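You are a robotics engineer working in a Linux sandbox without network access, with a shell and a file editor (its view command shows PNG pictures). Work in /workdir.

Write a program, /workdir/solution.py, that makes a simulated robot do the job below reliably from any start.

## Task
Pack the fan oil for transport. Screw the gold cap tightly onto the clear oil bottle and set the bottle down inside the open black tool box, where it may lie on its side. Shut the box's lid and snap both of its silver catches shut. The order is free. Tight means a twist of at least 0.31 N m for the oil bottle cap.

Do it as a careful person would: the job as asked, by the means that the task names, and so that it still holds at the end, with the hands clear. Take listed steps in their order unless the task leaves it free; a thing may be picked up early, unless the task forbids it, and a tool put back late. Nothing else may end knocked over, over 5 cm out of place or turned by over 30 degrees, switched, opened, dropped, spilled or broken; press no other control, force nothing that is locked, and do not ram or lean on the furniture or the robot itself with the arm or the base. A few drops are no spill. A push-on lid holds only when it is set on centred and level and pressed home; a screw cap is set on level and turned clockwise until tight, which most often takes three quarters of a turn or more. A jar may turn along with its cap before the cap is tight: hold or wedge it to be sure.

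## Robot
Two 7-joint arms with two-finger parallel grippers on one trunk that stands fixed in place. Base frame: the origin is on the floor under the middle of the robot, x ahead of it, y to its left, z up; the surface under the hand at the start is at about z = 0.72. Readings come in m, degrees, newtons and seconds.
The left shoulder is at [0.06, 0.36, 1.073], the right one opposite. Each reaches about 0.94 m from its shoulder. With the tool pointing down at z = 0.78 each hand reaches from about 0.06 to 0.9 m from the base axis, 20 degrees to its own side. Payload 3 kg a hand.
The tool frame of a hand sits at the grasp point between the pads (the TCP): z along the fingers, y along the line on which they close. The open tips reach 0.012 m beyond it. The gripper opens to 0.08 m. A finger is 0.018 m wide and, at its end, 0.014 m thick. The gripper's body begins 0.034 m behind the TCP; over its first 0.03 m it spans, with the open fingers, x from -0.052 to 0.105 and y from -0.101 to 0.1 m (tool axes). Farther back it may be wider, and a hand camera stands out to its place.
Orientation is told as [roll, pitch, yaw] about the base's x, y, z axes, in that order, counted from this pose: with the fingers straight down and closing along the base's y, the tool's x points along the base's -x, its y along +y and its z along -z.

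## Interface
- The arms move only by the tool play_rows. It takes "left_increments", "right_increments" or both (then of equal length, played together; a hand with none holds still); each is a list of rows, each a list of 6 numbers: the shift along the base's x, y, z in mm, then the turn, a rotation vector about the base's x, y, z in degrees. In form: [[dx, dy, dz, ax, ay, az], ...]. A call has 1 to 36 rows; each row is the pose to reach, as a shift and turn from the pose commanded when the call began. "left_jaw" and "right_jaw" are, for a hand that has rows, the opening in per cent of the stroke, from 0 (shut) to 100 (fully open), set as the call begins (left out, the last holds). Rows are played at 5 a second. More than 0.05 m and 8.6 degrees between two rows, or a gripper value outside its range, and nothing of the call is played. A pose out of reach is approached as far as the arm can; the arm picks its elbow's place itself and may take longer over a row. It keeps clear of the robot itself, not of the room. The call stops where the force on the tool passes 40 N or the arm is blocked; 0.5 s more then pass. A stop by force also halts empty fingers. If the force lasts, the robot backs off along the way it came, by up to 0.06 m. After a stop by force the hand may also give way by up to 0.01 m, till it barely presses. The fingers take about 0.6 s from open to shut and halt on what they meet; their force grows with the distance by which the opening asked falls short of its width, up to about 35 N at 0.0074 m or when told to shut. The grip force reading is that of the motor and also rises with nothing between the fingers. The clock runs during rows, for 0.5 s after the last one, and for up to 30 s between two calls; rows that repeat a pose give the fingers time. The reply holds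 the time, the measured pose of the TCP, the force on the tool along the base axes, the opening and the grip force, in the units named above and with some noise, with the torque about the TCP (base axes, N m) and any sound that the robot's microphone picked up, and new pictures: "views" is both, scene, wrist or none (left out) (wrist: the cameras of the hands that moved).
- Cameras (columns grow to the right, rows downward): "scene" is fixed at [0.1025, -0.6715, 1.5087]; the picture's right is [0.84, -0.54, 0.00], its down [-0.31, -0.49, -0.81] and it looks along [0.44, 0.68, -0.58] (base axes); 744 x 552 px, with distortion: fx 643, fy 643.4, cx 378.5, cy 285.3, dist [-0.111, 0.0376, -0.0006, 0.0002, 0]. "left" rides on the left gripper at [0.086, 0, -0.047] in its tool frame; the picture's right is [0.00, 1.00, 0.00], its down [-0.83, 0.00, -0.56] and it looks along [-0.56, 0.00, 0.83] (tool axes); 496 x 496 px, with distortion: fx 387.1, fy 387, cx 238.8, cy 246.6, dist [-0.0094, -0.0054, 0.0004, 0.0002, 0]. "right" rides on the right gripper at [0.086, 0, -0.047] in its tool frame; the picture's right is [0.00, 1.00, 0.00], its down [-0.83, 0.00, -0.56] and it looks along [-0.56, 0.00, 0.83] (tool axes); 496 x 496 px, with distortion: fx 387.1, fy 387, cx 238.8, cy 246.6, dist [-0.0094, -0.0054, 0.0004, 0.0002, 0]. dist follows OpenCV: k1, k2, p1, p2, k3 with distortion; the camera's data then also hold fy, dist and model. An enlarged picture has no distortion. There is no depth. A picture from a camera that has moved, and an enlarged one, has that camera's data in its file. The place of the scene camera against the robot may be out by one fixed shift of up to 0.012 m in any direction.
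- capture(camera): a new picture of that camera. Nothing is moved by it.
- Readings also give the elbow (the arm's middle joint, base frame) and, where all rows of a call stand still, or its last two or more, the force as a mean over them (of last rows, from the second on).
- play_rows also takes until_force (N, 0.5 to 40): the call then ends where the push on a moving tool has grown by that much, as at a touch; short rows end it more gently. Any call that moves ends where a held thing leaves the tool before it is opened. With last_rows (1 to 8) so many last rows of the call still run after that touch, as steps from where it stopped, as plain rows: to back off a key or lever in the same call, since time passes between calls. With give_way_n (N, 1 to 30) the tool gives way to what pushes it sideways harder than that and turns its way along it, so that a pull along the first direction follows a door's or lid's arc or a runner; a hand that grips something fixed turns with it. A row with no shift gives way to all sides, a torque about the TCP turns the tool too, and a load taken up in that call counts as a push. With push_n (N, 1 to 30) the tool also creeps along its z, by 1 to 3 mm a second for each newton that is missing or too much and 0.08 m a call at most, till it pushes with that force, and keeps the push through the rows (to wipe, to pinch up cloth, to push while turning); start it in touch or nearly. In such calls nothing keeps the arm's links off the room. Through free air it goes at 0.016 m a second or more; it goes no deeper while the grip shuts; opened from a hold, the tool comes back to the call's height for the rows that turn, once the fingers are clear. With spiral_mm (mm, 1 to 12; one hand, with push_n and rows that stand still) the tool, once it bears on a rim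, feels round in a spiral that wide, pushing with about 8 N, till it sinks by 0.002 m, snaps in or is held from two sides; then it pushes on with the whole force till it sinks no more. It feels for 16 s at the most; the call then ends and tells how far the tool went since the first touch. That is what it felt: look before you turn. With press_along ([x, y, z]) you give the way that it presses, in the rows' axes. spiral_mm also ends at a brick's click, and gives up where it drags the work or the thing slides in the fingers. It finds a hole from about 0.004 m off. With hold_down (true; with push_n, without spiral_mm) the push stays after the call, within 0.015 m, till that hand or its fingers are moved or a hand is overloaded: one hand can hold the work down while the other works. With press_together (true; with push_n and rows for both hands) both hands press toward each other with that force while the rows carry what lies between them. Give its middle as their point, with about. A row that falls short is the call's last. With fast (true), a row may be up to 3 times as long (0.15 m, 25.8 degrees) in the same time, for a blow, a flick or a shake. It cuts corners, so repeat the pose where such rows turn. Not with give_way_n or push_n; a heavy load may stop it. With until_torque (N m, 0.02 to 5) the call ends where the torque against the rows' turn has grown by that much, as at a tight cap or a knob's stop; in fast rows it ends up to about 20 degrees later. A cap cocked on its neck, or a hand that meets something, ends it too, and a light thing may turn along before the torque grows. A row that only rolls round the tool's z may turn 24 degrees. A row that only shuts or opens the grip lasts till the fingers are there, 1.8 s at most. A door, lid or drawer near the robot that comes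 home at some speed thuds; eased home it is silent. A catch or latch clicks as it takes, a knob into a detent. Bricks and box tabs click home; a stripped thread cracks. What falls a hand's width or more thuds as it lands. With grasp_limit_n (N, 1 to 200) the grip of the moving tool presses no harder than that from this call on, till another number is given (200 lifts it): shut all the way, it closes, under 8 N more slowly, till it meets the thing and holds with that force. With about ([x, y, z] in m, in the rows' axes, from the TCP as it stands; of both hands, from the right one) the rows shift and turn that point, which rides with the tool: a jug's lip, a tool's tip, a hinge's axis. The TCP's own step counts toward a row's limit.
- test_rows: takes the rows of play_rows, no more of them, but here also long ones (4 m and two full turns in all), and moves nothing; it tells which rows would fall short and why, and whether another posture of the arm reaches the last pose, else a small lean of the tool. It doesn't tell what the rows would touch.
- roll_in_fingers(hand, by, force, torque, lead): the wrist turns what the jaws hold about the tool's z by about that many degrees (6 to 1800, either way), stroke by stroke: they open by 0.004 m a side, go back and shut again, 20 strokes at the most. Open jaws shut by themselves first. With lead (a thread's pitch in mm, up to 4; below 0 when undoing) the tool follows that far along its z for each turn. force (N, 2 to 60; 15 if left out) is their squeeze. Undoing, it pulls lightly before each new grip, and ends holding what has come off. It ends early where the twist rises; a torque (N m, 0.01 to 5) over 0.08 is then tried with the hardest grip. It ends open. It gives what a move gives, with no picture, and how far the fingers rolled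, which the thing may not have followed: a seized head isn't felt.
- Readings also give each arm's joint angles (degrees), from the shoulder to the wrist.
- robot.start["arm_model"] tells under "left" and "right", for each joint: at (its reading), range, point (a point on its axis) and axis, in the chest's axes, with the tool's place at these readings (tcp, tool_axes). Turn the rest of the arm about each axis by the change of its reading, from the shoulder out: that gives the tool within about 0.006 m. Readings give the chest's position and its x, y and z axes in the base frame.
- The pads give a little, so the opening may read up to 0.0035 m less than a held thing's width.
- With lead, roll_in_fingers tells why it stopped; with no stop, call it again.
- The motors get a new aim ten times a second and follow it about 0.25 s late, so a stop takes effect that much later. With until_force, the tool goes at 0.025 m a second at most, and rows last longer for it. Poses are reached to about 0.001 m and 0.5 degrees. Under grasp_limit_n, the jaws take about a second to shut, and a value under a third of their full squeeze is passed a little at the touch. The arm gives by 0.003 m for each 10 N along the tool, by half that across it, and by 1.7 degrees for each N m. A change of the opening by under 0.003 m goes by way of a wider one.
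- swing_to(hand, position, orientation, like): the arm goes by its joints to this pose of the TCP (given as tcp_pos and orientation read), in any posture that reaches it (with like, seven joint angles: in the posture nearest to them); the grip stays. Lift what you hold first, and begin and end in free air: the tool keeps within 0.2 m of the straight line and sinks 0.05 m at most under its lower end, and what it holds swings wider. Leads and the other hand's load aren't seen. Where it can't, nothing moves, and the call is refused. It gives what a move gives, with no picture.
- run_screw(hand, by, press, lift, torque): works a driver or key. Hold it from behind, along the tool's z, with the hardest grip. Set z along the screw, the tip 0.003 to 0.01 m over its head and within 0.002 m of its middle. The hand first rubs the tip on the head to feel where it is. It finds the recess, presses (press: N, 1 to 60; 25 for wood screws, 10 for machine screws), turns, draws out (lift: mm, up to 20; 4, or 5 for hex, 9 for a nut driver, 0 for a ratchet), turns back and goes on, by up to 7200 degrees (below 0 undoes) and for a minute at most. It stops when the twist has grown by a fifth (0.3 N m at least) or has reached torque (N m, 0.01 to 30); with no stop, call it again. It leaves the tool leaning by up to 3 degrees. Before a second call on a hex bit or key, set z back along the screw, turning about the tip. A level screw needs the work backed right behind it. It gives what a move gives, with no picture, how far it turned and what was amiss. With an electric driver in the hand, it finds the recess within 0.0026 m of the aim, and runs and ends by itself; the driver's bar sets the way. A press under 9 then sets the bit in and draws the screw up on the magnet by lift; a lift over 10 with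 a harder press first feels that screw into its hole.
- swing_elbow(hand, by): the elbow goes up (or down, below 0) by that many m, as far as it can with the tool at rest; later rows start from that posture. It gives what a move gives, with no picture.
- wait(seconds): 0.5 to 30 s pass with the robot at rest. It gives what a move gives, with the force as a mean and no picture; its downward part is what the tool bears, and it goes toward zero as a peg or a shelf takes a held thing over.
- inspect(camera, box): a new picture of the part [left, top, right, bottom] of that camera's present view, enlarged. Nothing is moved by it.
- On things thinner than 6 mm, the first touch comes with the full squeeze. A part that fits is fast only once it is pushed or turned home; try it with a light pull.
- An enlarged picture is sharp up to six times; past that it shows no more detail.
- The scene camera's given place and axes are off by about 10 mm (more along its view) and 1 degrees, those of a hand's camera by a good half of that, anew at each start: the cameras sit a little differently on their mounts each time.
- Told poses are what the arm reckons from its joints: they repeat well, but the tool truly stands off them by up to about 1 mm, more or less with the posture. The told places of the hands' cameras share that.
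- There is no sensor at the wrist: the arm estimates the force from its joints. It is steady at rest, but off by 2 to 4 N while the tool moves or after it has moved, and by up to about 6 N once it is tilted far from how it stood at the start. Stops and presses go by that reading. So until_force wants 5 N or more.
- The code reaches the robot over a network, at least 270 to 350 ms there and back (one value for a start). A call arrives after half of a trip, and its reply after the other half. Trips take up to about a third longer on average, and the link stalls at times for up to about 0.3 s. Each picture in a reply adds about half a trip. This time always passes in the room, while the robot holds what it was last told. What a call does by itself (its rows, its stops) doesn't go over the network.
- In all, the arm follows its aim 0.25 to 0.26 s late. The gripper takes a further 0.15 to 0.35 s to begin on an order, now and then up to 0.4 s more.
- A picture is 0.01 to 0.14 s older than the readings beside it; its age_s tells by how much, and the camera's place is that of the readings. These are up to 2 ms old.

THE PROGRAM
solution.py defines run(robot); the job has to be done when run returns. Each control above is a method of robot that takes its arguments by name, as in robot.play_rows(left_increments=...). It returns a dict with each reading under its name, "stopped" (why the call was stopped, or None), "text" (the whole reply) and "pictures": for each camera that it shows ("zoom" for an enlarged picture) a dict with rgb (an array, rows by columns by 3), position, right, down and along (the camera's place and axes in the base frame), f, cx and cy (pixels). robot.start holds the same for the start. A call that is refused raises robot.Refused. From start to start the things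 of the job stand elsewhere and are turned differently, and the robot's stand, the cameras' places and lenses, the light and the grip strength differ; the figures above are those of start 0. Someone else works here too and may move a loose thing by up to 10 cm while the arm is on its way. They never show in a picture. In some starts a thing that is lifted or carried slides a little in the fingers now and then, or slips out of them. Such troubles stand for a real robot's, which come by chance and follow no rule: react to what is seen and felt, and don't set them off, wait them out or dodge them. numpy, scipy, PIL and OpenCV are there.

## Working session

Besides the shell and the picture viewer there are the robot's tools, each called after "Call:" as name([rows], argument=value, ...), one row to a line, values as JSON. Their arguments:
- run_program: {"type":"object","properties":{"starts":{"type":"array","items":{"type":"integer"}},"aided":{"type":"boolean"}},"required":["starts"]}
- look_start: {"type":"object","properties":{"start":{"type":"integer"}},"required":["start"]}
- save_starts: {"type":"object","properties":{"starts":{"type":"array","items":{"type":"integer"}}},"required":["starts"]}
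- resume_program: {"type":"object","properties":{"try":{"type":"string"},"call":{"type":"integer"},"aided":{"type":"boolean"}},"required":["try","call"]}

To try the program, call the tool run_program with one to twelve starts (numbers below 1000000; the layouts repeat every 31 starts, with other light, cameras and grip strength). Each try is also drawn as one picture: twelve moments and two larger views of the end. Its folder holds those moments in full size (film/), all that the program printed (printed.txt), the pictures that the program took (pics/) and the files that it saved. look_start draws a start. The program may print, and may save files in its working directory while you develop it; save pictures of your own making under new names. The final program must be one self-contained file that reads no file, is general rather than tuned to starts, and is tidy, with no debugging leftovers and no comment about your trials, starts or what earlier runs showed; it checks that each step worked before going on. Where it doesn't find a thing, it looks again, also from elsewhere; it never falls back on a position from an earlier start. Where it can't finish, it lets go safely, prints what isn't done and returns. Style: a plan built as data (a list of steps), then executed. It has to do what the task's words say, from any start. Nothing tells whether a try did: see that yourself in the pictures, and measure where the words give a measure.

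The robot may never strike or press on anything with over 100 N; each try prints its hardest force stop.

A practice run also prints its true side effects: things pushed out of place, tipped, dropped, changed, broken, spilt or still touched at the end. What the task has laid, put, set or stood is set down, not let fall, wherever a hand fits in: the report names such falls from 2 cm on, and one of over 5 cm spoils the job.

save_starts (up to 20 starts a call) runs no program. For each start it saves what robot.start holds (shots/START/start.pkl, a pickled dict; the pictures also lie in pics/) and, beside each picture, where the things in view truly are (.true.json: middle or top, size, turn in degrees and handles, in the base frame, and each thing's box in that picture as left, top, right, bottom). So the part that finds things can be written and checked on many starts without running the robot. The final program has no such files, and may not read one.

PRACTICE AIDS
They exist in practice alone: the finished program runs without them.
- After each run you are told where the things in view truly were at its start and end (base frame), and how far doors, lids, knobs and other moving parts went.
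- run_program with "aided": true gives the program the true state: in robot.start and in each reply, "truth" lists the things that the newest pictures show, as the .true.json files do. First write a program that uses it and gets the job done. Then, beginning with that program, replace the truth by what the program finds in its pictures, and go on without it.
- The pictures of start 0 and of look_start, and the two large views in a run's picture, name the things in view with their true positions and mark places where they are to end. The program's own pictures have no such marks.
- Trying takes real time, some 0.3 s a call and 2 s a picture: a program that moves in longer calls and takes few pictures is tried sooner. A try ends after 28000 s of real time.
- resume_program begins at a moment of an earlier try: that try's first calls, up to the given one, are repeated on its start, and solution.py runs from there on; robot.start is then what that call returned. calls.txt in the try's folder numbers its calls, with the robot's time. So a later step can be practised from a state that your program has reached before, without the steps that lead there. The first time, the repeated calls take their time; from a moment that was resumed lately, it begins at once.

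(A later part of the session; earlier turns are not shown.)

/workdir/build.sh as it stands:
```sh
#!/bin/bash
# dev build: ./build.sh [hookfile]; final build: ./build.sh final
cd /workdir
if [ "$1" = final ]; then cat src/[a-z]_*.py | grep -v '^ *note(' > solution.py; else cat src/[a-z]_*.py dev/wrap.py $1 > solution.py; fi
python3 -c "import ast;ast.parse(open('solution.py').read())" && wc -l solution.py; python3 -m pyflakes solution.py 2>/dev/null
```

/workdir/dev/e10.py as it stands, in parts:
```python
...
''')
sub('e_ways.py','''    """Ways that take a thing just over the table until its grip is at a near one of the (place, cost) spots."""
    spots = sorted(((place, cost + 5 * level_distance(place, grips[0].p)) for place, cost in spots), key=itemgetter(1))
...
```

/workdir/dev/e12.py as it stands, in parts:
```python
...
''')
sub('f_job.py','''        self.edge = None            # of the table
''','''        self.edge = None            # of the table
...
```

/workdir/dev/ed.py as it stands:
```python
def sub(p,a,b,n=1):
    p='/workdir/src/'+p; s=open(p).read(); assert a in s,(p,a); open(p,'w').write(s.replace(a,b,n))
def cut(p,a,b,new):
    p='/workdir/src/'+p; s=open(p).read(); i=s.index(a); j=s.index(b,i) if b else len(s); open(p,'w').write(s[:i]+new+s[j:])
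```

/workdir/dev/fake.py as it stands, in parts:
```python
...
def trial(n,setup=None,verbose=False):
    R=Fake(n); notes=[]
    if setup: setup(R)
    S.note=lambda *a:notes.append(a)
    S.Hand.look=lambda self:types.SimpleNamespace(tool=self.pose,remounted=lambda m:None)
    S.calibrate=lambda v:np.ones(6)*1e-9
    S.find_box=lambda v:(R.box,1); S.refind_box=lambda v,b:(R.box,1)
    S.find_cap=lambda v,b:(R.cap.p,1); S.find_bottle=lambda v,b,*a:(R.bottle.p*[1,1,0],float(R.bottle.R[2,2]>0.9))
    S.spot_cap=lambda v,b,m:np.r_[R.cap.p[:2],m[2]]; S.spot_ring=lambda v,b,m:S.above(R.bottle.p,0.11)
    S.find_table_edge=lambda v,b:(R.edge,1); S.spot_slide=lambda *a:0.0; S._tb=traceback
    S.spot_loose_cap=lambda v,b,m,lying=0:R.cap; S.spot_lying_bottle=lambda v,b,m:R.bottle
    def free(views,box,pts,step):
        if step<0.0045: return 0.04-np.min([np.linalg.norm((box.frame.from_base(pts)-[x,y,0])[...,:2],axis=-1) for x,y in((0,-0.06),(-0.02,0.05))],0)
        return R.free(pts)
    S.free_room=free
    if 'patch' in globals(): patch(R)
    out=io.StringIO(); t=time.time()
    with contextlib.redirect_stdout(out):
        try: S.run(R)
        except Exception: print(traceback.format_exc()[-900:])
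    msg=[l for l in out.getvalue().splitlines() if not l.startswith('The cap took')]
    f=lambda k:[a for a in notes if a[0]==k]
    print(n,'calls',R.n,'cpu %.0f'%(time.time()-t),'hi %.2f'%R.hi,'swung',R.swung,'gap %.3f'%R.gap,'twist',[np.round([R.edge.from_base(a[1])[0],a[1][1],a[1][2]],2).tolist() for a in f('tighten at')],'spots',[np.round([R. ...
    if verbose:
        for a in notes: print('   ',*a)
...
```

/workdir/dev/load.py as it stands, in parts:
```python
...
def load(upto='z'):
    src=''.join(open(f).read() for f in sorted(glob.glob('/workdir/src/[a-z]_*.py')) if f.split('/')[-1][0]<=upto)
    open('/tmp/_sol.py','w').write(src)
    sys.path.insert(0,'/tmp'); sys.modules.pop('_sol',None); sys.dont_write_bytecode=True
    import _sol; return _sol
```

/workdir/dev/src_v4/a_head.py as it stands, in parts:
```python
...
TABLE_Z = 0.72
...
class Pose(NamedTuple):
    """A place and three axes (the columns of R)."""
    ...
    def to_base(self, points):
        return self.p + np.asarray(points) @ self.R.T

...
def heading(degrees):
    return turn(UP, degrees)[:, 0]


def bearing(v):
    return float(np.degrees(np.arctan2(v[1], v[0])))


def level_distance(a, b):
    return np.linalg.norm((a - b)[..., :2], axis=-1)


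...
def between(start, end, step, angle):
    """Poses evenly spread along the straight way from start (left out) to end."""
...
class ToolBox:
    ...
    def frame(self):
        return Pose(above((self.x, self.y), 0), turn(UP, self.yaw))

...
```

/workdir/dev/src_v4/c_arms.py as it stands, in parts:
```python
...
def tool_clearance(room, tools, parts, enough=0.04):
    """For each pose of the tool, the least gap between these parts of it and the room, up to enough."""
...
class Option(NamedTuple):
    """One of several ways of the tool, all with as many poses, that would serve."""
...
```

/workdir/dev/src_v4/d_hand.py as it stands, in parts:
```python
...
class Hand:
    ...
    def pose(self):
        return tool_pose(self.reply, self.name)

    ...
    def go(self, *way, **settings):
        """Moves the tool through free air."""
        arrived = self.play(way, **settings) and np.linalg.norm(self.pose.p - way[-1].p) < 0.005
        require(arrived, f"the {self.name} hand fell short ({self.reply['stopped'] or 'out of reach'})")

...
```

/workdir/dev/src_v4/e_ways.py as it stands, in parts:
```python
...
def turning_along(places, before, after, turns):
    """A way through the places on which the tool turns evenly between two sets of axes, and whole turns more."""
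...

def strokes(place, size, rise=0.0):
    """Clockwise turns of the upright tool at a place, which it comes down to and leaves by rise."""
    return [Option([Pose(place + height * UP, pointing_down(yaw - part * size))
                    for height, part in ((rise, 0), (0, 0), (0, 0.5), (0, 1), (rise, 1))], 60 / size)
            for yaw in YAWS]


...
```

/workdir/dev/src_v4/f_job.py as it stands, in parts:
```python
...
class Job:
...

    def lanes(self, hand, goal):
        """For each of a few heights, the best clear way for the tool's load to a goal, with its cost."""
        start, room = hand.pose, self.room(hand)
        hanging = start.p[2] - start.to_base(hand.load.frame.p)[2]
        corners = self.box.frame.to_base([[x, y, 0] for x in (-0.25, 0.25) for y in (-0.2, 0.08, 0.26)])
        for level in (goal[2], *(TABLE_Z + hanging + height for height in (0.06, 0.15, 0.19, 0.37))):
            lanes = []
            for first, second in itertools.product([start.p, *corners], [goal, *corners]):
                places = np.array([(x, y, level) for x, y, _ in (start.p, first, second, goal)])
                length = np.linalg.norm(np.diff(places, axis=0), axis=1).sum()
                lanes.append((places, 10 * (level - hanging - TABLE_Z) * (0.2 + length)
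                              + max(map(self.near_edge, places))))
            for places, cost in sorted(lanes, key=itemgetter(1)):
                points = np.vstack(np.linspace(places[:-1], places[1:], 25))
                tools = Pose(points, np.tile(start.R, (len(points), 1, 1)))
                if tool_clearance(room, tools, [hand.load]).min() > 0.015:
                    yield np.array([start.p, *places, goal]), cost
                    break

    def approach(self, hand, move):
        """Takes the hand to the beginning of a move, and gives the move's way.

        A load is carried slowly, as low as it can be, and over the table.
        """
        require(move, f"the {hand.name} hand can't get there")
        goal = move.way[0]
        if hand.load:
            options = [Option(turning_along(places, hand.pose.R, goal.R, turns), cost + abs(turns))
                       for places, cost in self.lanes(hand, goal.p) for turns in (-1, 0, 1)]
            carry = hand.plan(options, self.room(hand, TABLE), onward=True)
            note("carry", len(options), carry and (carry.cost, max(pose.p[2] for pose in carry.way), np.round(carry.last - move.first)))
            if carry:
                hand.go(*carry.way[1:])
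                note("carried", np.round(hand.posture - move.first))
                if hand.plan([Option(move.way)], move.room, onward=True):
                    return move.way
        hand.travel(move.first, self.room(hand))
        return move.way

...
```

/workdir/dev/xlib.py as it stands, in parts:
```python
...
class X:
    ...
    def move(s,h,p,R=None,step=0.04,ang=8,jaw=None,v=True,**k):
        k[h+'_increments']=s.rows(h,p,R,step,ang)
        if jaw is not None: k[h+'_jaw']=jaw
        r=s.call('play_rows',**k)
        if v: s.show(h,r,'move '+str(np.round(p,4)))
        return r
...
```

```bash
cd /workdir/dev; python3 - <<'EOF'
from ed import *
cut('f_job.py','    def lanes(self, hand, goal):','    def approach(self, hand, move):','''    def lanes(self, hand, goal):
        """For each of a few heights, the best clear way for the tool's load to a goal, with its cost.

        A low lane may end short of the goal, to rise beside what stands there.
        """
        def cost(lane):
            lengths = np.linalg.norm(np.diff(lane, axis=0), axis=1)
            return 15 * lengths @ ((lane[1:, 2] + lane[:-1, 2]) / 2 - lowest) + max(map(self.near_edge, lane))

        start, room = hand.pose, self.room(hand)
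        lowest = TABLE_Z + start.p[2] - start.to_base(hand.load.frame.p)[2]
        corners = self.box.frame.to_base([[x, y, 0] for x in (-0.25, 0.25) for y in (-0.2, 0.08, 0.26)])
        for height, short in ((goal[2] - lowest, 0), (0.06, 0), (0.06, 0.08), (0.06, 0.14), (0.15, 0), (0.19, 0),
                              (0.37, 0)):
            end = goal + min(short, level_distance(start.p, goal)) * heading(bearing(start.p - goal))
            lanes = [np.array([start.p, *((x, y, lowest + height) for x, y, _ in (start.p, *bends, end)), end, goal])
                     for bends in itertools.product([start.p, *corners], [end, *corners])]
            for lane in sorted(lanes, key=cost):
                points = np.vstack(np.linspace(lane[1:-1], lane[2:], 25))
                tools = Pose(points, np.tile(start.R, (len(points), 1, 1)))
                if tool_clearance(room, tools, [hand.load]).min() > 0.015:
                    yield lane, cost(lane)
                    break

''')
sub('f_job.py','''            options = [Option(turning_along(places, hand.pose.R, goal.R, turns), cost + abs(turns))
                       for places, cost in self.lanes(hand, goal.p) for turns in (-1, 0, 1)]''','''            options = [Option(turning_along(lane, hand.pose.R, goal.R, turns), cost + abs(turns))
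                       for lane, cost in self.lanes(hand, goal.p) for turns in (-1, 0, 1)]''')
sub('f_job.py','''carry and (carry.cost, max(pose.p[2] for pose in carry.way), np.round(carry.last - move.first)))''','''carry and (carry.cost, carry.way[3].p[2], level_distance(carry.way[0].p, carry.way[12].p), level_distance(carry.way[12].p, goal.p)))''')
sub('f_job.py','''                hand.go(*carry.way[1:])
''','''                hand.go(*without_halts(carry.way))
''')
sub('e_ways.py','''def strokes(place''','''def without_halts(way):
    """The poses of a way after its first, less those that only repeat the next one."""
    return [pose for pose, after in zip(way[1:], way[2:]) if len(between(pose, after, 0.001, 2)) > 1] + way[-1:]


def strokes(place''')
EOF
sed -i "s/\[round(float(a\[2\]\[0\]),1) if a\[2\] else None for a in f('carry')\]/[' '.join('%.2f'%v for v in a[2]) if a[2] else None for a in f('carry')]/; s/'twist',.*'carry',\[/'carry',[/" fake.py; grep -n "print(n," fake.py
(python3 fake.py $(seq 0 15) > a.txt 2>&1 &) ; python3 fake.py $(seq 16 30) > b.txt 2>&1; sleep 25; cat a.txt b.txt | cut -c1-220
```

```text
85:    print(n,'calls',R.n,'cpu %.0f'%(time.time()-t),'hi %.2f'%R.hi,'swung',R.swung,'gap %.3f'%R.gap,'carry',[' '.join('%.2f'%v for v in a[2]) if a[2] else None for a in f('carry')],*msg,flush=True)
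0 calls 153 cpu 17 hi 0.15 swung 0 gap 0.018 carry ['0.94 0.90 0.10 0.00', '0.15 0.90 0.00 0.00', '0.32 0.91 0.18 0.00', '0.21 0.91 0.00 0.00', '1.39 0.99 0.36 0.00'] The oil is packed.
1 calls 136 cpu 13 hi 0.19 swung 0 gap 0.016 carry ['2.43 0.90 0.28 0.00', '1.18 0.90 0.00 0.00', '1.39 0.91 0.16 0.00', '2.22 1.03 0.44 0.00'] The oil is packed.
2 calls 124 cpu 12 hi 0.15 swung 0 gap 0.020 carry ['1.16 0.90 0.21 0.00', '0.01 0.90 0.00 0.00', '0.09 0.91 0.00 0.00', '0.75 0.99 0.29 0.00'] The oil is packed.
3 calls 129 cpu 15 hi 0.15 swung 0 gap 0.021 carry ['1.31 0.90 0.27 0.00', '0.02 0.90 0.00 0.00', '0.13 0.91 0.00 0.00', '1.00 0.99 0.30 0.00'] The oil is packed.
4 calls 133 cpu 15 hi 0.15 swung 0 gap 0.017 carry ['1.65 0.90 0.11 0.00', '0.87 0.90 0.00 0.00', '1.49 0.91 0.07 0.00', '0.84 0.99 0.28 0.00'] The oil is packed.
5 calls 156 cpu 14 hi 0.15 swung 0 gap 0.018 carry ['1.16 0.90 0.11 0.00', '0.05 0.90 0.00 0.00', '0.09 0.91 0.00 0.00', '1.01 0.99 0.40 0.00'] The oil is packed.
6 calls 144 cpu 15 hi 0.15 swung 0 gap 0.021 carry ['0.90 0.90 0.11 0.00', '0.07 0.90 0.00 0.00', '0.14 0.91 0.03 0.08', '1.27 0.95 0.00 0.00', '1.03 0.99 0.40 0.00'] The oil is packed.
7 calls 130 cpu 13 hi 0.15 swung 0 gap 0.016 carry ['1.14 0.90 0.20 0.00', '0.01 0.90 0.00 0.00', '0.09 0.91 0.00 0.00', '1.08 0.99 0.43 0.00'] The oil is packed.
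8 calls 177 cpu 19 hi 0.15 swung 0 gap 0.017 carry ['1.02 0.90 0.16 0.00', '0.06 0.90 0.00 0.00', '0.31 0.91 0.15 0.14', '0.10 0.91 0.00 0.00', '1.38 0.99 0.38 0.00'] The oil is packed.
9 calls 175 cpu 21 hi 0.15 swung 0 gap 0.022 carry ['0.88 0.90 0.10 0.00', '0.04 0.90 0.00 0.00', '0.32 0.91 0.14 0.08', '0.18 0.91 0.00 0.00', '0.99 0.99 0.35 0.00'] The oil is packed.
10 calls 172 cpu 17 hi 0.15 swung 0 gap 0.018 carry ['1.91 0.90 0.28 0.00', '0.72 0.90 0.00 0.00', '0.99 0.91 0.12 0.00', '0.37 0.91 0.00 0.00', '1.08 0.99 0.39 0.00'] The oil is packed.
11 calls 140 cpu 15 hi 0.15 swung 0 gap 0.021 carry ['1.60 0.90 0.10 0.00', '0.82 0.90 0.00 0.00', '0.94 0.91 0.10 0.00', '1.30 0.99 0.41 0.00'] The oil is packed.
12 calls 132 cpu 15 hi 0.15 swung 0 gap 0.022 carry ['1.70 0.90 0.14 0.00', '0.84 0.90 0.00 0.00', '0.88 0.91 0.07 0.00', '0.67 0.91 0.10 0.14'] The oil is packed.
13 calls 129 cpu 14 hi 0.15 swung 0 gap 0.017 carry ['1.63 0.90 0.11 0.00', '0.85 0.90 0.00 0.00', '0.97 0.91 0.07 0.00', '1.32 0.99 0.49 0.00'] The oil is packed.
14 calls 129 cpu 14 hi 0.15 swung 0 gap 0.016 carry ['1.93 0.90 0.09 0.00', '0.90 0.90 0.00 0.00', '1.01 0.91 0.07 0.00', '1.86 0.99 0.51 0.00'] The oil is packed.
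16 calls 145 cpu 15 hi 0.15 swung 0 gap 0.016 carry ['1.47 0.90 0.14 0.00', '0.57 0.90 0.00 0.00', '0.72 0.91 0.22 0.00', '0.79 0.91 0.00 0.00', '1.20 0.99 0.40 0.00'] The oil is packed.
17 calls 135 cpu 12 hi 0.15 swung 0 gap 0.017 carry ['1.19 0.90 0.14 0.00', '0.30 0.90 0.00 0.00', '0.43 0.91 0.07 0.00', '1.31 0.99 0.48 0.00'] The oil is packed.
18 calls 137 cpu 13 hi 0.19 swung 0 gap 0.021 carry ['1.09 0.90 0.18 0.00', '0.08 0.90 0.00 0.00', '0.14 0.95 0.00 0.00', '2.78 1.03 0.47 0.00'] The oil is packed.
19 calls 147 cpu 14 hi 0.15 swung 0 gap 0.017 carry ['0.93 0.90 0.12 0.00', '0.03 0.90 0.00 0.00', '0.09 0.91 0.00 0.00', '0.95 0.99 0.37 0.00'] The oil is packed.
20 calls 131 cpu 17 hi 0.15 swung 0 gap 0.016 carry ['2.20 0.90 0.13 0.00', '1.13 0.90 0.00 0.00', '3.06 0.91 0.25 0.00', '0.96 0.99 0.38 0.00'] The oil is packed.
21 calls 130 cpu 13 hi 0.15 swung 0 gap 0.016 carry ['0.89 0.90 0.11 0.00', '0.04 0.90 0.00 0.00', '0.09 0.91 0.00 0.00', '1.85 0.99 0.45 0.00'] The oil is packed.
22 calls 134 cpu 15 hi 0.15 swung 0 gap 0.021 carry ['2.51 0.90 0.30 0.00', '1.22 0.90 0.00 0.00', '1.35 0.91 0.07 0.00', '1.23 0.99 0.26 0.00'] The oil is packed.
23 calls 126 cpu 14 hi 0.15 swung 0 gap 0.016 carry ['1.12 0.90 0.19 0.00', '0.01 0.90 0.00 0.00', '0.09 0.91 0.00 0.00', '0.69 0.99 0.26 0.00'] The oil is packed.
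24 calls 139 cpu 14 hi 0.15 swung 0 gap 0.017 carry ['0.93 0.90 0.13 0.00', '0.05 0.90 0.00 0.00', '0.09 0.91 0.00 0.00', '1.14 0.99 0.38 0.00'] The oil is packed.
25 calls 167 cpu 16 hi 0.15 swung 0 gap 0.016 carry ['2.22 0.90 0.28 0.00', '0.98 0.90 0.00 0.00', '1.56 0.99 0.16 0.00', '0.70 0.99 0.27 0.00'] The oil is packed.
26 calls 129 cpu 14 hi 0.15 swung 0 gap 0.017 carry ['1.54 0.90 0.25 0.00', '0.38 0.90 0.00 0.00', '0.52 0.91 0.07 0.00', '0.73 0.99 0.28 0.00'] The oil is packed.
27 calls 130 cpu 14 hi 0.37 swung 0 gap 0.021 carry ['1.91 0.90 0.25 0.00', '0.76 0.90 0.00 0.00', '2.18 0.91 0.10 0.00', '4.51 1.21 0.47 0.00'] The oil is packed.
28 calls 127 cpu 14 hi 0.15 swung 0 gap 0.023 carry ['1.89 0.90 0.31 0.00', '0.63 0.90 0.00 0.00', '0.69 0.91 0.07 0.00', '0.52 0.99 0.19 0.00'] The oil is packed.
29 calls 136 cpu 13 hi 0.15 swung 0 gap 0.017 carry ['1.35 0.90 0.19 0.00', '0.34 0.90 0.00 0.00', '0.48 0.91 0.07 0.00', '1.18 0.99 0.33 0.00'] The oil is packed.
30 calls 152 cpu 15 hi 0.15 swung 0 gap 0.020 carry ['0.95 0.90 0.13 0.00', '0.06 0.90 0.00 0.00', '0.09 0.91 0.00 0.00', '0.93 0.99 0.37 0.00'] The oil is packed.
```

```bash
cd /workdir/dev; python3 - <<'EOF'
from ed import *
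sub('f_job.py','''        lowest = TABLE_Z + start.p[2] - start.to_base(hand.load.frame.p)[2]''','''        lowest = TABLE_Z + start.p[2] - start.to_base(hand.load.corners())[:, 2].min()''')
EOF
(python3 fake.py $(seq 0 15) > a.txt 2>&1 &) ; python3 fake.py $(seq 16 30) > b.txt 2>&1; sleep 40; cat a.txt b.txt | sed -E "s/calls [0-9]+ cpu [0-9]+ //; s/The oil is packed./ok/; s/'//g" | cut -c1-200
```

```text
0 hi 0.15 swung 0 gap 0.018 carry [0.87 0.89 0.10 0.00, 0.15 0.90 0.00 0.00, 0.32 0.91 0.18 0.00, 0.21 0.91 0.00 0.00, 1.39 0.99 0.36 0.00] ok
1 hi 0.19 swung 0 gap 0.016 carry [2.13 0.80 0.14 0.14, 1.18 0.90 0.00 0.00, 1.39 0.91 0.16 0.00, 2.22 1.03 0.44 0.00] ok
2 hi 0.15 swung 0 gap 0.020 carry [0.97 0.80 0.07 0.14, 0.01 0.90 0.00 0.00, 0.09 0.91 0.00 0.00, 0.75 0.99 0.29 0.00] ok
3 hi 0.15 swung 0 gap 0.021 carry [1.03 0.80 0.13 0.14, 0.02 0.90 0.00 0.00, 0.13 0.91 0.00 0.00, 1.00 1.00 0.30 0.00] ok
4 hi 0.15 swung 0 gap 0.017 carry [1.57 0.89 0.11 0.00, 0.87 0.90 0.00 0.00, 1.49 0.91 0.07 0.00, 0.84 0.99 0.28 0.00] ok
5 hi 0.15 swung 0 gap 0.018 carry [1.08 0.89 0.11 0.00, 0.05 0.90 0.00 0.00, 0.09 0.91 0.00 0.00, 1.01 0.99 0.40 0.00] ok
6 hi 0.15 swung 0 gap 0.021 carry [0.83 0.89 0.11 0.00, 0.07 0.90 0.00 0.00, 0.14 0.91 0.03 0.08, 1.27 0.95 0.00 0.00, 1.03 0.99 0.40 0.00] ok
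7 hi 0.15 swung 0 gap 0.016 carry [0.97 0.80 0.06 0.14, 0.01 0.90 0.00 0.00, 0.09 0.91 0.00 0.00, 1.08 0.99 0.43 0.00] ok
8 hi 0.15 swung 0 gap 0.017 carry [0.92 0.80 0.02 0.14, 0.06 0.90 0.00 0.00, 0.31 0.91 0.15 0.14, 0.10 0.91 0.00 0.00, 1.38 0.99 0.38 0.00] ok
9 hi 0.15 swung 0 gap 0.022 carry [0.81 0.89 0.10 0.00, 0.04 0.90 0.00 0.00, 0.32 0.91 0.14 0.08, 0.18 0.91 0.00 0.00, 0.99 0.99 0.35 0.00] ok
10 hi 0.15 swung 0 gap 0.018 carry [1.61 0.80 0.14 0.14, 0.72 0.90 0.00 0.00, 0.99 0.91 0.12 0.00, 0.37 0.91 0.00 0.00, 1.08 0.99 0.39 0.00] ok
11 hi 0.15 swung 0 gap 0.021 carry [1.53 0.89 0.10 0.00, 0.82 0.90 0.00 0.00, 0.94 0.91 0.10 0.00, 1.30 0.99 0.41 0.00] ok
12 hi 0.15 swung 0 gap 0.022 carry [1.62 0.89 0.14 0.00, 0.84 0.90 0.00 0.00, 0.88 0.91 0.07 0.00, 0.67 0.91 0.10 0.14] ok
13 hi 0.15 swung 0 gap 0.017 carry [1.55 0.89 0.11 0.00, 0.85 0.90 0.00 0.00, 0.97 0.91 0.07 0.00, 1.32 0.99 0.49 0.00] ok
14 hi 0.15 swung 0 gap 0.016 carry [1.87 0.89 0.09 0.00, 0.90 0.90 0.00 0.00, 1.01 0.91 0.07 0.00, 1.86 0.99 0.51 0.00] ok
15 hi 0.15 swung 0 gap 0.017 carry [0.84 0.89 0.12 0.00, 0.01 0.90 0.00 0.00, 0.09 0.91 0.00 0.00, 0.78 0.99 0.30 0.00] ok
16 hi 0.15 swung 0 gap 0.016 carry [1.35 0.89 0.14 0.00, 0.57 0.90 0.00 0.00, 0.72 0.91 0.22 0.00, 0.79 0.91 0.00 0.00, 1.20 1.00 0.40 0.00] ok
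17 hi 0.15 swung 0 gap 0.017 carry [1.10 0.89 0.14 0.00, 0.30 0.90 0.00 0.00, 0.43 0.91 0.07 0.00, 1.31 0.99 0.48 0.00] ok
18 hi 0.19 swung 0 gap 0.021 carry [0.95 0.80 0.04 0.14, 0.08 0.90 0.00 0.00, 0.14 0.95 0.00 0.00, 2.78 1.03 0.47 0.00] ok
19 hi 0.15 swung 0 gap 0.017 carry [0.85 0.89 0.12 0.00, 0.03 0.90 0.00 0.00, 0.09 0.91 0.00 0.00, 0.95 0.99 0.37 0.00] ok
20 hi 0.15 swung 0 gap 0.016 carry [2.11 0.89 0.13 0.00, 1.13 0.90 0.00 0.00, 3.06 0.91 0.25 0.00, 0.96 0.99 0.38 0.00] ok
21 hi 0.15 swung 0 gap 0.016 carry [0.81 0.89 0.11 0.00, 0.04 0.90 0.00 0.00, 0.09 0.91 0.00 0.00, 1.85 0.99 0.45 0.00] ok
22 hi 0.15 swung 0 gap 0.021 carry [2.17 0.80 0.16 0.14, 1.22 0.90 0.00 0.00, 1.35 0.91 0.07 0.00, 1.23 0.99 0.26 0.00] ok
23 hi 0.15 swung 0 gap 0.016 carry [0.96 0.80 0.05 0.14, 0.01 0.90 0.00 0.00, 0.09 0.91 0.00 0.00, 0.69 0.99 0.26 0.00] ok
24 hi 0.15 swung 0 gap 0.017 carry [0.85 0.89 0.13 0.00, 0.05 0.90 0.00 0.00, 0.09 0.91 0.00 0.00, 1.14 0.99 0.38 0.00] ok
25 hi 0.15 swung 0 gap 0.016 carry [1.92 0.80 0.14 0.14, 0.97 0.90 0.00 0.00, 1.56 0.99 0.16 0.00, 0.70 0.99 0.27 0.00] ok
26 hi 0.15 swung 0 gap 0.017 carry [1.29 0.80 0.11 0.14, 0.37 0.90 0.00 0.00, 0.52 0.91 0.07 0.00, 0.73 0.99 0.28 0.00] ok
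27 hi 0.37 swung 0 gap 0.021 carry [1.66 0.80 0.11 0.14, 0.75 0.90 0.00 0.00, 2.18 0.91 0.10 0.00, 4.51 1.21 0.47 0.00] ok
28 hi 0.15 swung 0 gap 0.023 carry [1.53 0.80 0.17 0.14, 0.63 0.90 0.00 0.00, 0.69 0.91 0.07 0.00, 0.52 0.99 0.19 0.00] ok
29 hi 0.15 swung 0 gap 0.017 carry [1.21 0.80 0.05 0.14, 0.34 0.90 0.00 0.00, 0.48 0.91 0.07 0.00, 1.18 0.99 0.33 0.00] ok
30 hi 0.15 swung 0 gap 0.020 carry [0.87 0.89 0.13 0.00, 0.06 0.90 0.00 0.00, 0.09 0.91 0.00 0.00, 0.93 0.99 0.37 0.00] ok
```

```bash
cd /workdir; ./build.sh; true
```

```text
1910 solution.py
```

Call:
run_program(starts=[35650,859818,479170,794416,964448,259178,665427,58883,921346,165532,121204,383864])

```text
start 35650: the program ran to its end; ended at 446 s after 234 calls; force stops 0; side effects: none; picture: runs/035_start35650/film.png
truly, at the start (base frame, m): oil bottle middle [0.566, 0.371, 0.786], turned -131.0 degrees; tool box top [0.593, -0.162, 0.724], turned -82.0 degrees; tool box lid middle [0.766, -0.136, 0.938], turned to 105.0 degrees (shut 0.0, open 105.0); right tool box catch middle [0.483, -0.292, 0.828], turned to 60.1 degrees (shut 0.0, open 100.0); left tool box catch middle [0.45, -0.07, 0.828], turned to 60.1 degrees (shut 0.0, open 100.0)
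truly, at the end (base frame, m): tool box lid middle [0.591, -0.162, 0.887], turned to -0.0 degrees (shut 0.0, open 105.0); right tool box catch middle [0.496, -0.289, 0.843], turned to 0.1 degrees (shut 0.0, open 100.0); left tool box catch middle [0.464, -0.067, 0.843], turned to 0.1 degrees (shut 0.0, open 100.0)
truly, parts that move: tool box lid turns from 0 (shut) to 105 (open) degrees: 105 at the start, -0 to 105 on the way, -0 at the end; right tool box catch turns from 0 (shut) to 100 (open) degrees: 60.1 at the start, 0.1 to 60.3 on the way, 0.1 at the end; left tool box catch turns from 0 (shut) to 100 (open) degrees: 60.1 at the start, 0.1 to 60.3 on the way, 0.1 at the end; left table drawer slides from 0 (shut) to 300 (open) mm: 0 at the start, 0 to 0 on the way, 0 at the end; rim ring clip turns from 0 (shut) to 80 (open) degrees: 80 at the start, 80 to 80 on the way, 80 at the end; right table drawer slides from 0 (shut) to 300 (open) mm: 0 at the start, 0 to 0 on the way, 0 at the end
The cap took a twist of 0.46 N m.
The oil is packed.

start 859818: the program ran to its end; ended at 501 s after 257 calls; force stops 0; side effects: none; picture: runs/035_start859818/film.png
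truly, at the start (base frame, m): oil bottle middle [0.585, 0.072, 0.786], turned 58.0 degrees; tool box top [0.483, -0.215, 0.724], turned 97.0 degrees; tool box lid middle [0.31, -0.237, 0.938], turned to 105.0 degrees (shut 0.0, open 105.0); right tool box catch middle [0.596, -0.088, 0.828], turned to 60.1 degrees (shut 0.0, open 100.0); left tool box catch middle [0.624, -0.31, 0.828], turned to 60.1 degrees (shut 0.0, open 100.0)
truly, at the end (base frame, m): oil bottle middle [0.547, -0.241, 0.79], turned 49.0 degrees; tool box top [0.483, -0.216, 0.724], turned 97.0 degrees; tool box lid middle [0.485, -0.215, 0.887], turned to -0.0 degrees (shut 0.0, open 105.0); right tool box catch middle [0.582, -0.09, 0.843], turned to 0.0 degrees (shut 0.0, open 100.0); left tool box catch middle [0.61, -0.312, 0.843], turned to 0.1 degrees (shut 0.0, open 100.0)
truly, parts that move: tool box lid turns from 0 (shut) to 105 (open) degrees: 105 at the start, -0 to 105 on the way, -0 at the end; right tool box catch turns from 0 (shut) to 100 (open) degrees: 60.1 at the start, 0 to 60.3 on the way, 0 at the end; left tool box catch turns from 0 (shut) to 100 (open) degrees: 60.1 at the start, 0.1 to 60.3 on the way, 0.1 at the end; left table drawer slides from 0 (shut) to 300 (open) mm: 0 at the start, 0 to 0 on the way, 0 at the end; rim ring clip turns from 0 (shut) to 80 (open) degrees: 80 at the start, 80 to 80 on the way, 80 at the end
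The cap took a twist of 0.48 N m.
Couldn't stand the bottle in the box: the right hand lost what it held
The oil is packed.

start 479170: the program ran to its end; ended at 519 s after 258 calls; force stops 0; side effects: none; picture: runs/035_start479170/film.png
truly, at the start (base frame, m): oil bottle middle [0.713, 0.07, 0.786], turned 61.0 degrees; tool box top [0.652, -0.265, 0.724], turned -147.0 degrees; tool box lid middle [0.746, -0.412, 0.938], turned to 105.0 degrees (shut 0.0, open 105.0); right tool box catch middle [0.489, -0.217, 0.828], turned to 60.1 degrees (shut 0.0, open 100.0); left tool box catch middle [0.678, -0.097, 0.828], turned to 60.1 degrees (shut 0.0, open 100.0)
truly, at the end (base frame, m): oil bottle middle [0.654, -0.204, 0.79], turned -114.0 degrees; tool box lid middle [0.651, -0.263, 0.887], turned to -0.0 degrees (shut 0.0, open 105.0); right tool box catch middle [0.496, -0.229, 0.843], turned to 0.1 degrees (shut 0.0, open 100.0); left tool box catch middle [0.685, -0.108, 0.843], turned to 0.1 degrees (shut 0.0, open 100.0)
truly, parts that move: tool box lid turns from 0 (shut) to 105 (open) degrees: 105 at the start, -0 to 105 on the way, -0 at the end; right tool box catch turns from 0 (shut) to 100 (open) degrees: 60.1 at the start, 0.1 to 60.4 on the way, 0.1 at the end; left tool box catch turns from 0 (shut) to 100 (open) degrees: 60.1 at the start, 0.1 to 60.3 on the way, 0.1 at the end; left table drawer slides from 0 (shut) to 300 (open) mm: 0 at the start, 0 to 0 on the way, 0 at the end; rim ring clip turns from 0 (shut) to 80 (open) degrees: 80 at the start, 80 to 80 on the way, 80 at the end; right table drawer slides from 0 (shut) to 300 (open) mm: 0 at the start, 0 to 0 on the way, 0 at the end
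Couldn't set the cap on the bottle: the left hand lost what it held
The cap took a twist of 0.46 N m.
The oil is packed.

start 794416: the program ran to its end; ended at 431 s after 234 calls; force stops 0; side effects: none; picture: runs/035_start794416/film.png
truly, at the start (base frame, m): oil bottle middle [0.518, 0.043, 0.786], turned 14.0 degrees; tool box top [0.569, -0.231, 0.724], turned 82.0 degrees; tool box lid middle [0.396, -0.208, 0.938], turned to 105.0 degrees (shut 0.0, open 105.0); right tool box catch middle [0.711, -0.137, 0.828], turned to 60.1 degrees (shut 0.0, open 100.0); left tool box catch middle [0.681, -0.359, 0.828], turned to 60.1 degrees (shut 0.0, open 100.0)
truly, at the end (base frame, m): tool box lid middle [0.571, -0.231, 0.887], turned to -0.0 degrees (shut 0.0, open 105.0); right tool box catch middle [0.697, -0.134, 0.843], turned to 0.1 degrees (shut 0.0, open 100.0); left tool box catch middle [0.667, -0.356, 0.843], turned to 0.0 degrees (shut 0.0, open 100.0)
truly, parts that move: tool box lid turns from 0 (shut) to 105 (open) degrees: 105 at the start, -0 to 105 on the way, -0 at the end; right tool box catch turns from 0 (shut) to 100 (open) degrees: 60.1 at the start, 0.1 to 60.4 on the way, 0.1 at the end; left tool box catch turns from 0 (shut) to 100 (open) degrees: 60.1 at the start, 0 to 60.3 on the way, 0 at the end; left table drawer slides from 0 (shut) to 300 (open) mm: 0 at the start, 0 to 0 on the way, 0 at the end; rim ring clip turns from 0 (shut) to 80 (open) degrees: 80 at the start, 80 to 80 on the way, 80 at the end; right table drawer slides from 0 (shut) to 300 (open) mm: 0 at the start, 0 to 0 on the way, 0 at the end
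The cap took a twist of 0.56 N m.
The oil is packed.

start 964448: the program ran to its end; ended at 376 s after 177 calls; force stops 0; side effects: none; picture: runs/035_start964448/film.png
truly, at the start (base frame, m): oil bottle middle [0.615, 0.125, 0.786], turned -64.0 degrees; tool box top [0.658, -0.302, 0.724], turned 97.0 degrees; tool box lid middle [0.485, -0.324, 0.938], turned to 105.0 degrees (shut 0.0, open 105.0); right tool box catch middle [0.771, -0.174, 0.828], turned to 60.1 degrees (shut 0.0, open 100.0); left tool box catch middle [0.799, -0.397, 0.828], turned to 60.1 degrees (shut 0.0, open 100.0)
truly, at the end (base frame, m): tool box lid middle [0.66, -0.301, 0.887], turned to -0.0 degrees (shut 0.0, open 105.0); right tool box catch middle [0.756, -0.175, 0.843], turned to -0.0 degrees (shut 0.0, open 100.0); left tool box catch middle [0.786, -0.397, 0.843], turned to 0.0 degrees (shut 0.0, open 100.0)
truly, parts that move: tool box lid turns from 0 (shut) to 105 (open) degrees: 105 at the start, -0 to 105 on the way, -0 at the end; right tool box catch turns from 0 (shut) to 100 (open) degrees: 60.1 at the start, -0 to 60.4 on the way, -0 at the end; left tool box catch turns from 0 (shut) to 100 (open) degrees: 60.1 at the start, 0 to 60.3 on the way, 0 at the end; left table drawer slides from 0 (shut) to 300 (open) mm: 0 at the start, 0 to 0 on the way, 0 at the end; rim ring clip turns from 0 (shut) to 80 (open) degrees: 80 at the start, 80 to 80 on the way, 80 at the end; right table drawer slides from 0 (shut) to 300 (open) mm: 0 at the start, 0 to 0 on the way, 0 at the end
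The cap took a twist of 0.51 N m.
The oil is packed.

start 259178: the program ran to its end; ended at 383 s after 189 calls; force stops 0; side effects: none; picture: runs/035_start259178/film.png
truly, at the start (base frame, m): oil bottle middle [0.648, 0.157, 0.786], turned 28.0 degrees; tool box top [0.588, -0.278, 0.724], turned -72.0 degrees; tool box lid middle [0.754, -0.224, 0.938], turned to 105.0 degrees (shut 0.0, open 105.0); right tool box catch middle [0.501, -0.424, 0.828], turned to 60.1 degrees (shut 0.0, open 100.0); left tool box catch middle [0.431, -0.211, 0.828], turned to 60.1 degrees (shut 0.0, open 100.0)
truly, at the end (base frame, m): tool box lid middle [0.586, -0.278, 0.887], turned to -0.0 degrees (shut 0.0, open 105.0); right tool box catch middle [0.514, -0.419, 0.843], turned to 0.1 degrees (shut 0.0, open 100.0); left tool box catch middle [0.445, -0.206, 0.843], turned to 0.1 degrees (shut 0.0, open 100.0)
truly, parts that move: tool box lid turns from 0 (shut) to 105 (open) degrees: 105 at the start, -0 to 105 on the way, -0 at the end; right tool box catch turns from 0 (shut) to 100 (open) degrees: 60.1 at the start, 0.1 to 60.4 on the way, 0.1 at the end; left tool box catch turns from 0 (shut) to 100 (open) degrees: 60.1 at the start, 0.1 to 60.3 on the way, 0.1 at the end; left table drawer slides from 0 (shut) to 300 (open) mm: 0 at the start, 0 to 0 on the way, 0 at the end; rim ring clip turns from 0 (shut) to 80 (open) degrees: 80 at the start, 80 to 80 on the way, 80 at the end; right table drawer slides from 0 (shut) to 300 (open) mm: 0 at the start, 0 to 0 on the way, 0 at the end
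The cap took a twist of 0.53 N m.
The oil is packed.

start 665427: the program ran to its end; ended at 466 s after 232 calls; force stops 0; side effects: none; picture: runs/035_start665427/film.png
truly, at the start (base frame, m): oil bottle middle [0.455, 0.194, 0.786], turned 174.0 degrees; tool box top [0.566, -0.095, 0.724], turned 175.0 degrees; tool box lid middle [0.55, -0.269, 0.938], turned to 105.0 degrees (shut 0.0, open 105.0); right tool box catch middle [0.467, 0.043, 0.828], turned to 60.1 degrees (shut 0.0, open 100.0); left tool box catch middle [0.69, 0.022, 0.828], turned to 60.1 degrees (shut 0.0, open 100.0); tool box middle [0.566, -0.094, 0.781], turned 175.0 degrees
truly, at the end (base frame, m): tool box lid middle [0.566, -0.093, 0.887], turned to -0.0 degrees (shut 0.0, open 105.0); right tool box catch middle [0.465, 0.029, 0.843], turned to 0.0 degrees (shut 0.0, open 100.0); left tool box catch middle [0.688, 0.008, 0.843], turned to 0.0 degrees (shut 0.0, open 100.0)
truly, parts that move: tool box lid turns from 0 (shut) to 105 (open) degrees: 105 at the start, -0 to 105 on the way, -0 at the end; right tool box catch turns from 0 (shut) to 100 (open) degrees: 60.1 at the start, 0 to 60.4 on the way, 0 at the end; left tool box catch turns from 0 (shut) to 100 (open) degrees: 60.1 at the start, 0 to 60.3 on the way, 0 at the end; left table drawer slides from 0 (shut) to 300 (open) mm: 0 at the start, 0 to 0 on the way, 0 at the end; rim ring clip turns from 0 (shut) to 80 (open) degrees: 80 at the start, 80 to 80 on the way, 80 at the end
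Couldn't tighten the cap: the right hand lost what it held
The cap took a twist of 0.43 N m.
The oil is packed.

start 58883: the program ran to its end; ended at 367 s after 183 calls; force stops 0; side effects: none; picture: runs/035_start58883/film.png
truly, at the start (base frame, m): oil bottle middle [0.543, 0.184, 0.786], turned -179.0 degrees; tool box top [0.628, -0.354, 0.724], turned -115.0 degrees; tool box lid middle [0.786, -0.429, 0.938], turned to 105.0 degrees (shut 0.0, open 105.0); right tool box catch middle [0.464, -0.4, 0.828], turned to 60.1 degrees (shut 0.0, open 100.0); left tool box catch middle [0.56, -0.198, 0.828], turned to 60.1 degrees (shut 0.0, open 100.0)
truly, at the end (base frame, m): oil bottle middle [0.676, -0.365, 0.79], turned 2.0 degrees; tool box lid middle [0.626, -0.353, 0.887], turned to -0.0 degrees (shut 0.0, open 105.0); right tool box catch middle [0.477, -0.406, 0.843], turned to 0.1 degrees (shut 0.0, open 100.0); left tool box catch middle [0.572, -0.204, 0.843], turned to 0.1 degrees (shut 0.0, open 100.0)
truly, parts that move: tool box lid turns from 0 (shut) to 105 (open) degrees: 105 at the start, -0 to 105 on the way, -0 at the end; right tool box catch turns from 0 (shut) to 100 (open) degrees: 60.1 at the start, 0.1 to 60.3 on the way, 0.1 at the end; left tool box catch turns from 0 (shut) to 100 (open) degrees: 60.1 at the start, 0.1 to 60.3 on the way, 0.1 at the end; left table drawer slides from 0 (shut) to 300 (open) mm: 0 at the start, 0 to 0 on the way, 0 at the end; rim ring clip turns from 0 (shut) to 80 (open) degrees: 80 at the start, 80 to 80 on the way, 80 at the end; right table drawer slides from 0 (shut) to 300 (open) mm: 0 at the start, 0 to 0 on the way, 0 at the end
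The cap took a twist of 0.55 N m.
The oil is packed.

start 921346: the program ran to its end; ended at 365 s after 182 calls; force stops 0; side effects: none; picture: runs/035_start921346/film.png
truly, at the start (base frame, m): oil bottle middle [0.542, 0.073, 0.786], turned 43.0 degrees; tool box top [0.647, -0.234, 0.724], turned -114.0 degrees; tool box lid middle [0.807, -0.304, 0.938], turned to 105.0 degrees (shut 0.0, open 105.0); right tool box catch middle [0.485, -0.285, 0.828], turned to 60.1 degrees (shut 0.0, open 100.0); left tool box catch middle [0.574, -0.08, 0.828], turned to 60.1 degrees (shut 0.0, open 100.0); tool box middle [0.646, -0.233, 0.781], turned -114.0 degrees
truly, at the end (base frame, m): tool box lid middle [0.645, -0.234, 0.887], turned to -0.0 degrees (shut 0.0, open 105.0); right tool box catch middle [0.498, -0.292, 0.843], turned to 0.0 degrees (shut 0.0, open 100.0); left tool box catch middle [0.587, -0.086, 0.843], turned to 0.0 degrees (shut 0.0, open 100.0)
truly, parts that move: tool box lid turns from 0 (shut) to 105 (open) degrees: 105 at the start, -0 to 105 on the way, -0 at the end; right tool box catch turns from 0 (shut) to 100 (open) degrees: 60.1 at the start, 0 to 60.4 on the way, 0 at the end; left tool box catch turns from 0 (shut) to 100 (open) degrees: 60.1 at the start, 0 to 60.3 on the way, 0 at the end; left table drawer slides from 0 (shut) to 300 (open) mm: 0 at the start, 0 to 0 on the way, 0 at the end; rim ring clip turns from 0 (shut) to 80 (open) degrees: 80 at the start, 80 to 80 on the way, 80 at the end; right table drawer slides from 0 (shut) to 300 (open) mm: 0 at the start, 0 to 0 on the way, 0 at the end
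The cap took a twist of 0.42 N m.
The oil is packed.

start 165532: the program ran to its end; ended at 365 s after 182 calls; force stops 0; side effects: none; picture: runs/035_start165532/film.png
truly, at the start (base frame, m): oil bottle middle [0.624, 0.084, 0.786], turned 24.0 degrees; tool box top [0.592, -0.224, 0.724], turned 144.0 degrees; tool box lid middle [0.488, -0.364, 0.938], turned to 105.0 degrees (shut 0.0, open 105.0); right tool box catch middle [0.578, -0.054, 0.828], turned to 60.1 degrees (shut 0.0, open 100.0); left tool box catch middle [0.758, -0.188, 0.828], turned to 60.1 degrees (shut 0.0, open 100.0)
truly, at the end (base frame, m): oil bottle middle [0.657, -0.197, 0.79], turned -39.0 degrees; tool box lid middle [0.593, -0.222, 0.887], turned to -0.0 degrees (shut 0.0, open 105.0); right tool box catch middle [0.57, -0.065, 0.843], turned to 0.1 degrees (shut 0.0, open 100.0); left tool box catch middle [0.75, -0.199, 0.843], turned to 0.1 degrees (shut 0.0, open 100.0)
truly, parts that move: tool box lid turns from 0 (shut) to 105 (open) degrees: 105 at the start, -0 to 105 on the way, -0 at the end; right tool box catch turns from 0 (shut) to 100 (open) degrees: 60.1 at the start, 0.1 to 60.4 on the way, 0.1 at the end; left tool box catch turns from 0 (shut) to 100 (open) degrees: 60.1 at the start, 0.1 to 60.3 on the way, 0.1 at the end; left table drawer slides from 0 (shut) to 300 (open) mm: 0 at the start, 0 to 0 on the way, 0 at the end; rim ring clip turns from 0 (shut) to 80 (open) degrees: 80 at the start, 80 to 80 on the way, 80 at the end; right table drawer slides from 0 (shut) to 300 (open) mm: 0 at the start, 0 to 0 on the way, 0 at the end
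The cap took a twist of 0.45 N m.
The oil is packed.

start 121204: the program ran to its end; ended at 431 s after 225 calls; force stops 0; side effects: none; picture: runs/035_start121204/film.png
truly, at the start (base frame, m): oil bottle middle [0.532, 0.008, 0.786], turned -80.0 degrees; tool box top [0.697, -0.18, 0.724], turned -83.0 degrees; tool box lid middle [0.87, -0.16, 0.938], turned to 105.0 degrees (shut 0.0, open 105.0); right tool box catch middle [0.583, -0.306, 0.828], turned to 60.1 degrees (shut 0.0, open 100.0); left tool box catch middle [0.557, -0.083, 0.828], turned to 60.1 degrees (shut 0.0, open 100.0)
truly, at the end (base frame, m): oil bottle middle [0.744, -0.172, 0.79], turned 138.0 degrees; tool box lid middle [0.695, -0.18, 0.887], turned to -0.0 degrees (shut 0.0, open 105.0); right tool box catch middle [0.596, -0.304, 0.843], turned to 0.1 degrees (shut 0.0, open 100.0); left tool box catch middle [0.571, -0.081, 0.843], turned to 0.1 degrees (shut 0.0, open 100.0)
truly, parts that move: tool box lid turns from 0 (shut) to 105 (open) degrees: 105 at the start, -0 to 105 on the way, -0 at the end; right tool box catch turns from 0 (shut) to 100 (open) degrees: 60.1 at the start, 0.1 to 60.4 on the way, 0.1 at the end; left tool box catch turns from 0 (shut) to 100 (open) degrees: 60.1 at the start, 0.1 to 60.3 on the way, 0.1 at the end; left table drawer slides from 0 (shut) to 300 (open) mm: 0 at the start, 0 to 0 on the way, 0 at the end; rim ring clip turns from 0 (shut) to 80 (open) degrees: 80 at the start, 80 to 80 on the way, 80 at the end; right table drawer slides from 0 (shut) to 300 (open) mm: 0 at the start, 0 to 0 on the way, 0 at the end
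The cap took a twist of 0.51 N m.
The oil is packed.

start 383864: the program ran to its end; ended at 356 s after 179 calls; force stops 0; side effects: none; picture: runs/035_start383864/film.png
truly, at the start (base frame, m): oil bottle middle [0.608, 0.041, 0.786], turned -41.0 degrees; tool box top [0.729, -0.237, 0.724], turned -105.0 degrees; tool box lid middle [0.897, -0.284, 0.938], turned to 105.0 degrees (shut 0.0, open 105.0); right tool box catch middle [0.576, -0.311, 0.828], turned to 60.1 degrees (shut 0.0, open 100.0); left tool box catch middle [0.635, -0.095, 0.828], turned to 60.1 degrees (shut 0.0, open 100.0)
truly, at the end (base frame, m): oil bottle middle [0.776, -0.244, 0.79], turned 151.0 degrees; tool box lid middle [0.727, -0.237, 0.887], turned to -0.0 degrees (shut 0.0, open 105.0); right tool box catch middle [0.589, -0.315, 0.843], turned to 0.0 degrees (shut 0.0, open 100.0); left tool box catch middle [0.648, -0.099, 0.843], turned to 0.1 degrees (shut 0.0, open 100.0)
truly, parts that move: tool box lid turns from 0 (shut) to 105 (open) degrees: 105 at the start, -0 to 105 on the way, -0 at the end; right tool box catch turns from 0 (shut) to 100 (open) degrees: 60.1 at the start, 0 to 60.3 on the way, 0 at the end; left tool box catch turns from 0 (shut) to 100 (open) degrees: 60.1 at the start, 0.1 to 60.3 on the way, 0.1 at the end; left table drawer slides from 0 (shut) to 300 (open) mm: 0 at the start, 0 to 0 on the way, 0 at the end; rim ring clip turns from 0 (shut) to 80 (open) degrees: 80 at the start, 80 to 80 on the way, 80 at the end; right table drawer slides from 0 (shut) to 300 (open) mm: 0 at the start, 0 to 0 on the way, 0 at the end
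The cap took a twist of 0.44 N m.
The oil is packed.
```

```bash
cd /workdir/dev; python3 dig.py 035 | cut -c1-150; for r in 035_start794416 035_start121204; do echo == $r; grep -E " seat |bias|spot ring" ../runs/$r/out.txt | head -32 | awk '{ $1=""; print }' | tr '\n' ';' | sed 's/ seat //g; s/ \+/ /g' | cut -c1-1100; echo; done
```

```text
035_35650 dabs 6 [0.2, 1.1, 0.3] sink [-3.6] tw [21] box 0.46 down [0, 0] gold ['0.85'] catch cc
035_58883 dabs 4 [1.8, -0.1, -0.1] sink [-2.8] tw [14] box 0.59 down [-1] gold ['0.96'] catch cc
035_121204 dabs 1 [-0.3, -0.7, -0.3] sink [-1.3, -0.8, -0.5] tw [12] box 0.63 down [0] gold ['0.99'] catch cc
035_165532 dabs 4 [0.2, -1.3, -1.0] sink [-2.7] tw [17] box 0.56 down [0] gold ['0.99'] catch cc
035_259178 dabs 2 [-0.6, 0.1, 0.3] sink [-2.5] tw [14] box 0.70 down [0] gold ['0.90'] catch cc
035_383864 dabs 1 [0.3, -0.6, -0.1] sink [-3.1] tw [11] box 0.62 down [0] gold ['1'] catch cc
035_479170 dabs 3 [-0.0, 1.3, -0.3] sink [-2.3] tw [17] box 0.55 down [-1] gold ['0.93'] catch cc 
     85.9 ! 48 row 25 (left hand): the held thing left the tool; the commanded thud 
     85.9 TROUBLE the left hand lost what it held 
035_665427 dabs 2 [0.3, -1.0, 0.0] sink [-3.3] tw [16] box 0.46 down [0] gold ['0.90'] catch cc 
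     193.2 TROUBLE the right hand lost what it held  
     194.3 ! 101 row 1 (right hand): the held thing left the tool; the commanded 
035_794416 dabs 1 [0.3, -0.6, -0.3] sink [-1.3, -1.7, -0.9] tw [16] box 0.59 down [20, 1] gold ['0.99'] catch cc
035_859818 dabs 9 [-0.9, -1.3, 2.5] sink [-2.8] tw [23] box 0.62 down [0] gold ['0.99'] catch cc 
     288.6 ! 163 row 9 (right hand): the held thing left the tool; the commanded  
     288.6 TROUBLE the right hand lost what it held 
035_921346 dabs 1 [0.3, -0.2, -0.0] sink [-2.8] tw [15] box 0.58 down [0] gold ['0.89'] catch cc
035_964448 dabs 1 [0.1, -0.3, 0.2] sink [-2.8] tw [14] box 0.54 down [0] gold ['1'] catch cc
== 035_start794416
 bias [-0.0002 0.0008] [0.5691 0.3193 0.732 ]; spot ring [0.5182 0.043 ] 0.8027; spot ring [0.5178 0.0417] 0.8378; bias [0.0007 0.001 ] [0.5171 0.0426 0.83 ];[ 0.0003 -0.0006 -0.0003]; bias [-0.0022 0.0004] [0.5169 0.0421 0.845 ]; bias [-0.0016 0.0009] [0.5164 0.0414 0.845 ]; bias [-0.0009 0.0009] [0.5164 0.0403 0.845 ]; bias [-0.0009 0.0007] [0.5159 0.0391 0.845 ]; bias [-0.001 0.0008] [0.5785 0.1014 0.845 ];

== 035_start121204
 bias [0.0005 0.0011] [0.6192 0.2705 0.732 ]; spot ring [0.5325 0.0101] 0.7197; spot ring [0.5293 0.0088] 0.6815; bias [0.0017 0.0009] [0.5312 0.0087 0.83 ];[-0.0003 -0.0007 -0.0003]; bias [-0.0013 0.0007] [0.5308 0.009 0.845 ]; bias [-0.0008 0.0009] [0.5314 0.0091 0.845 ]; bias [-0.0002 0.0008] [0.531 0.0086 0.845 ]; bias [-0.0004 -0. ] [0.5306 0.0075 0.845 ];
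```

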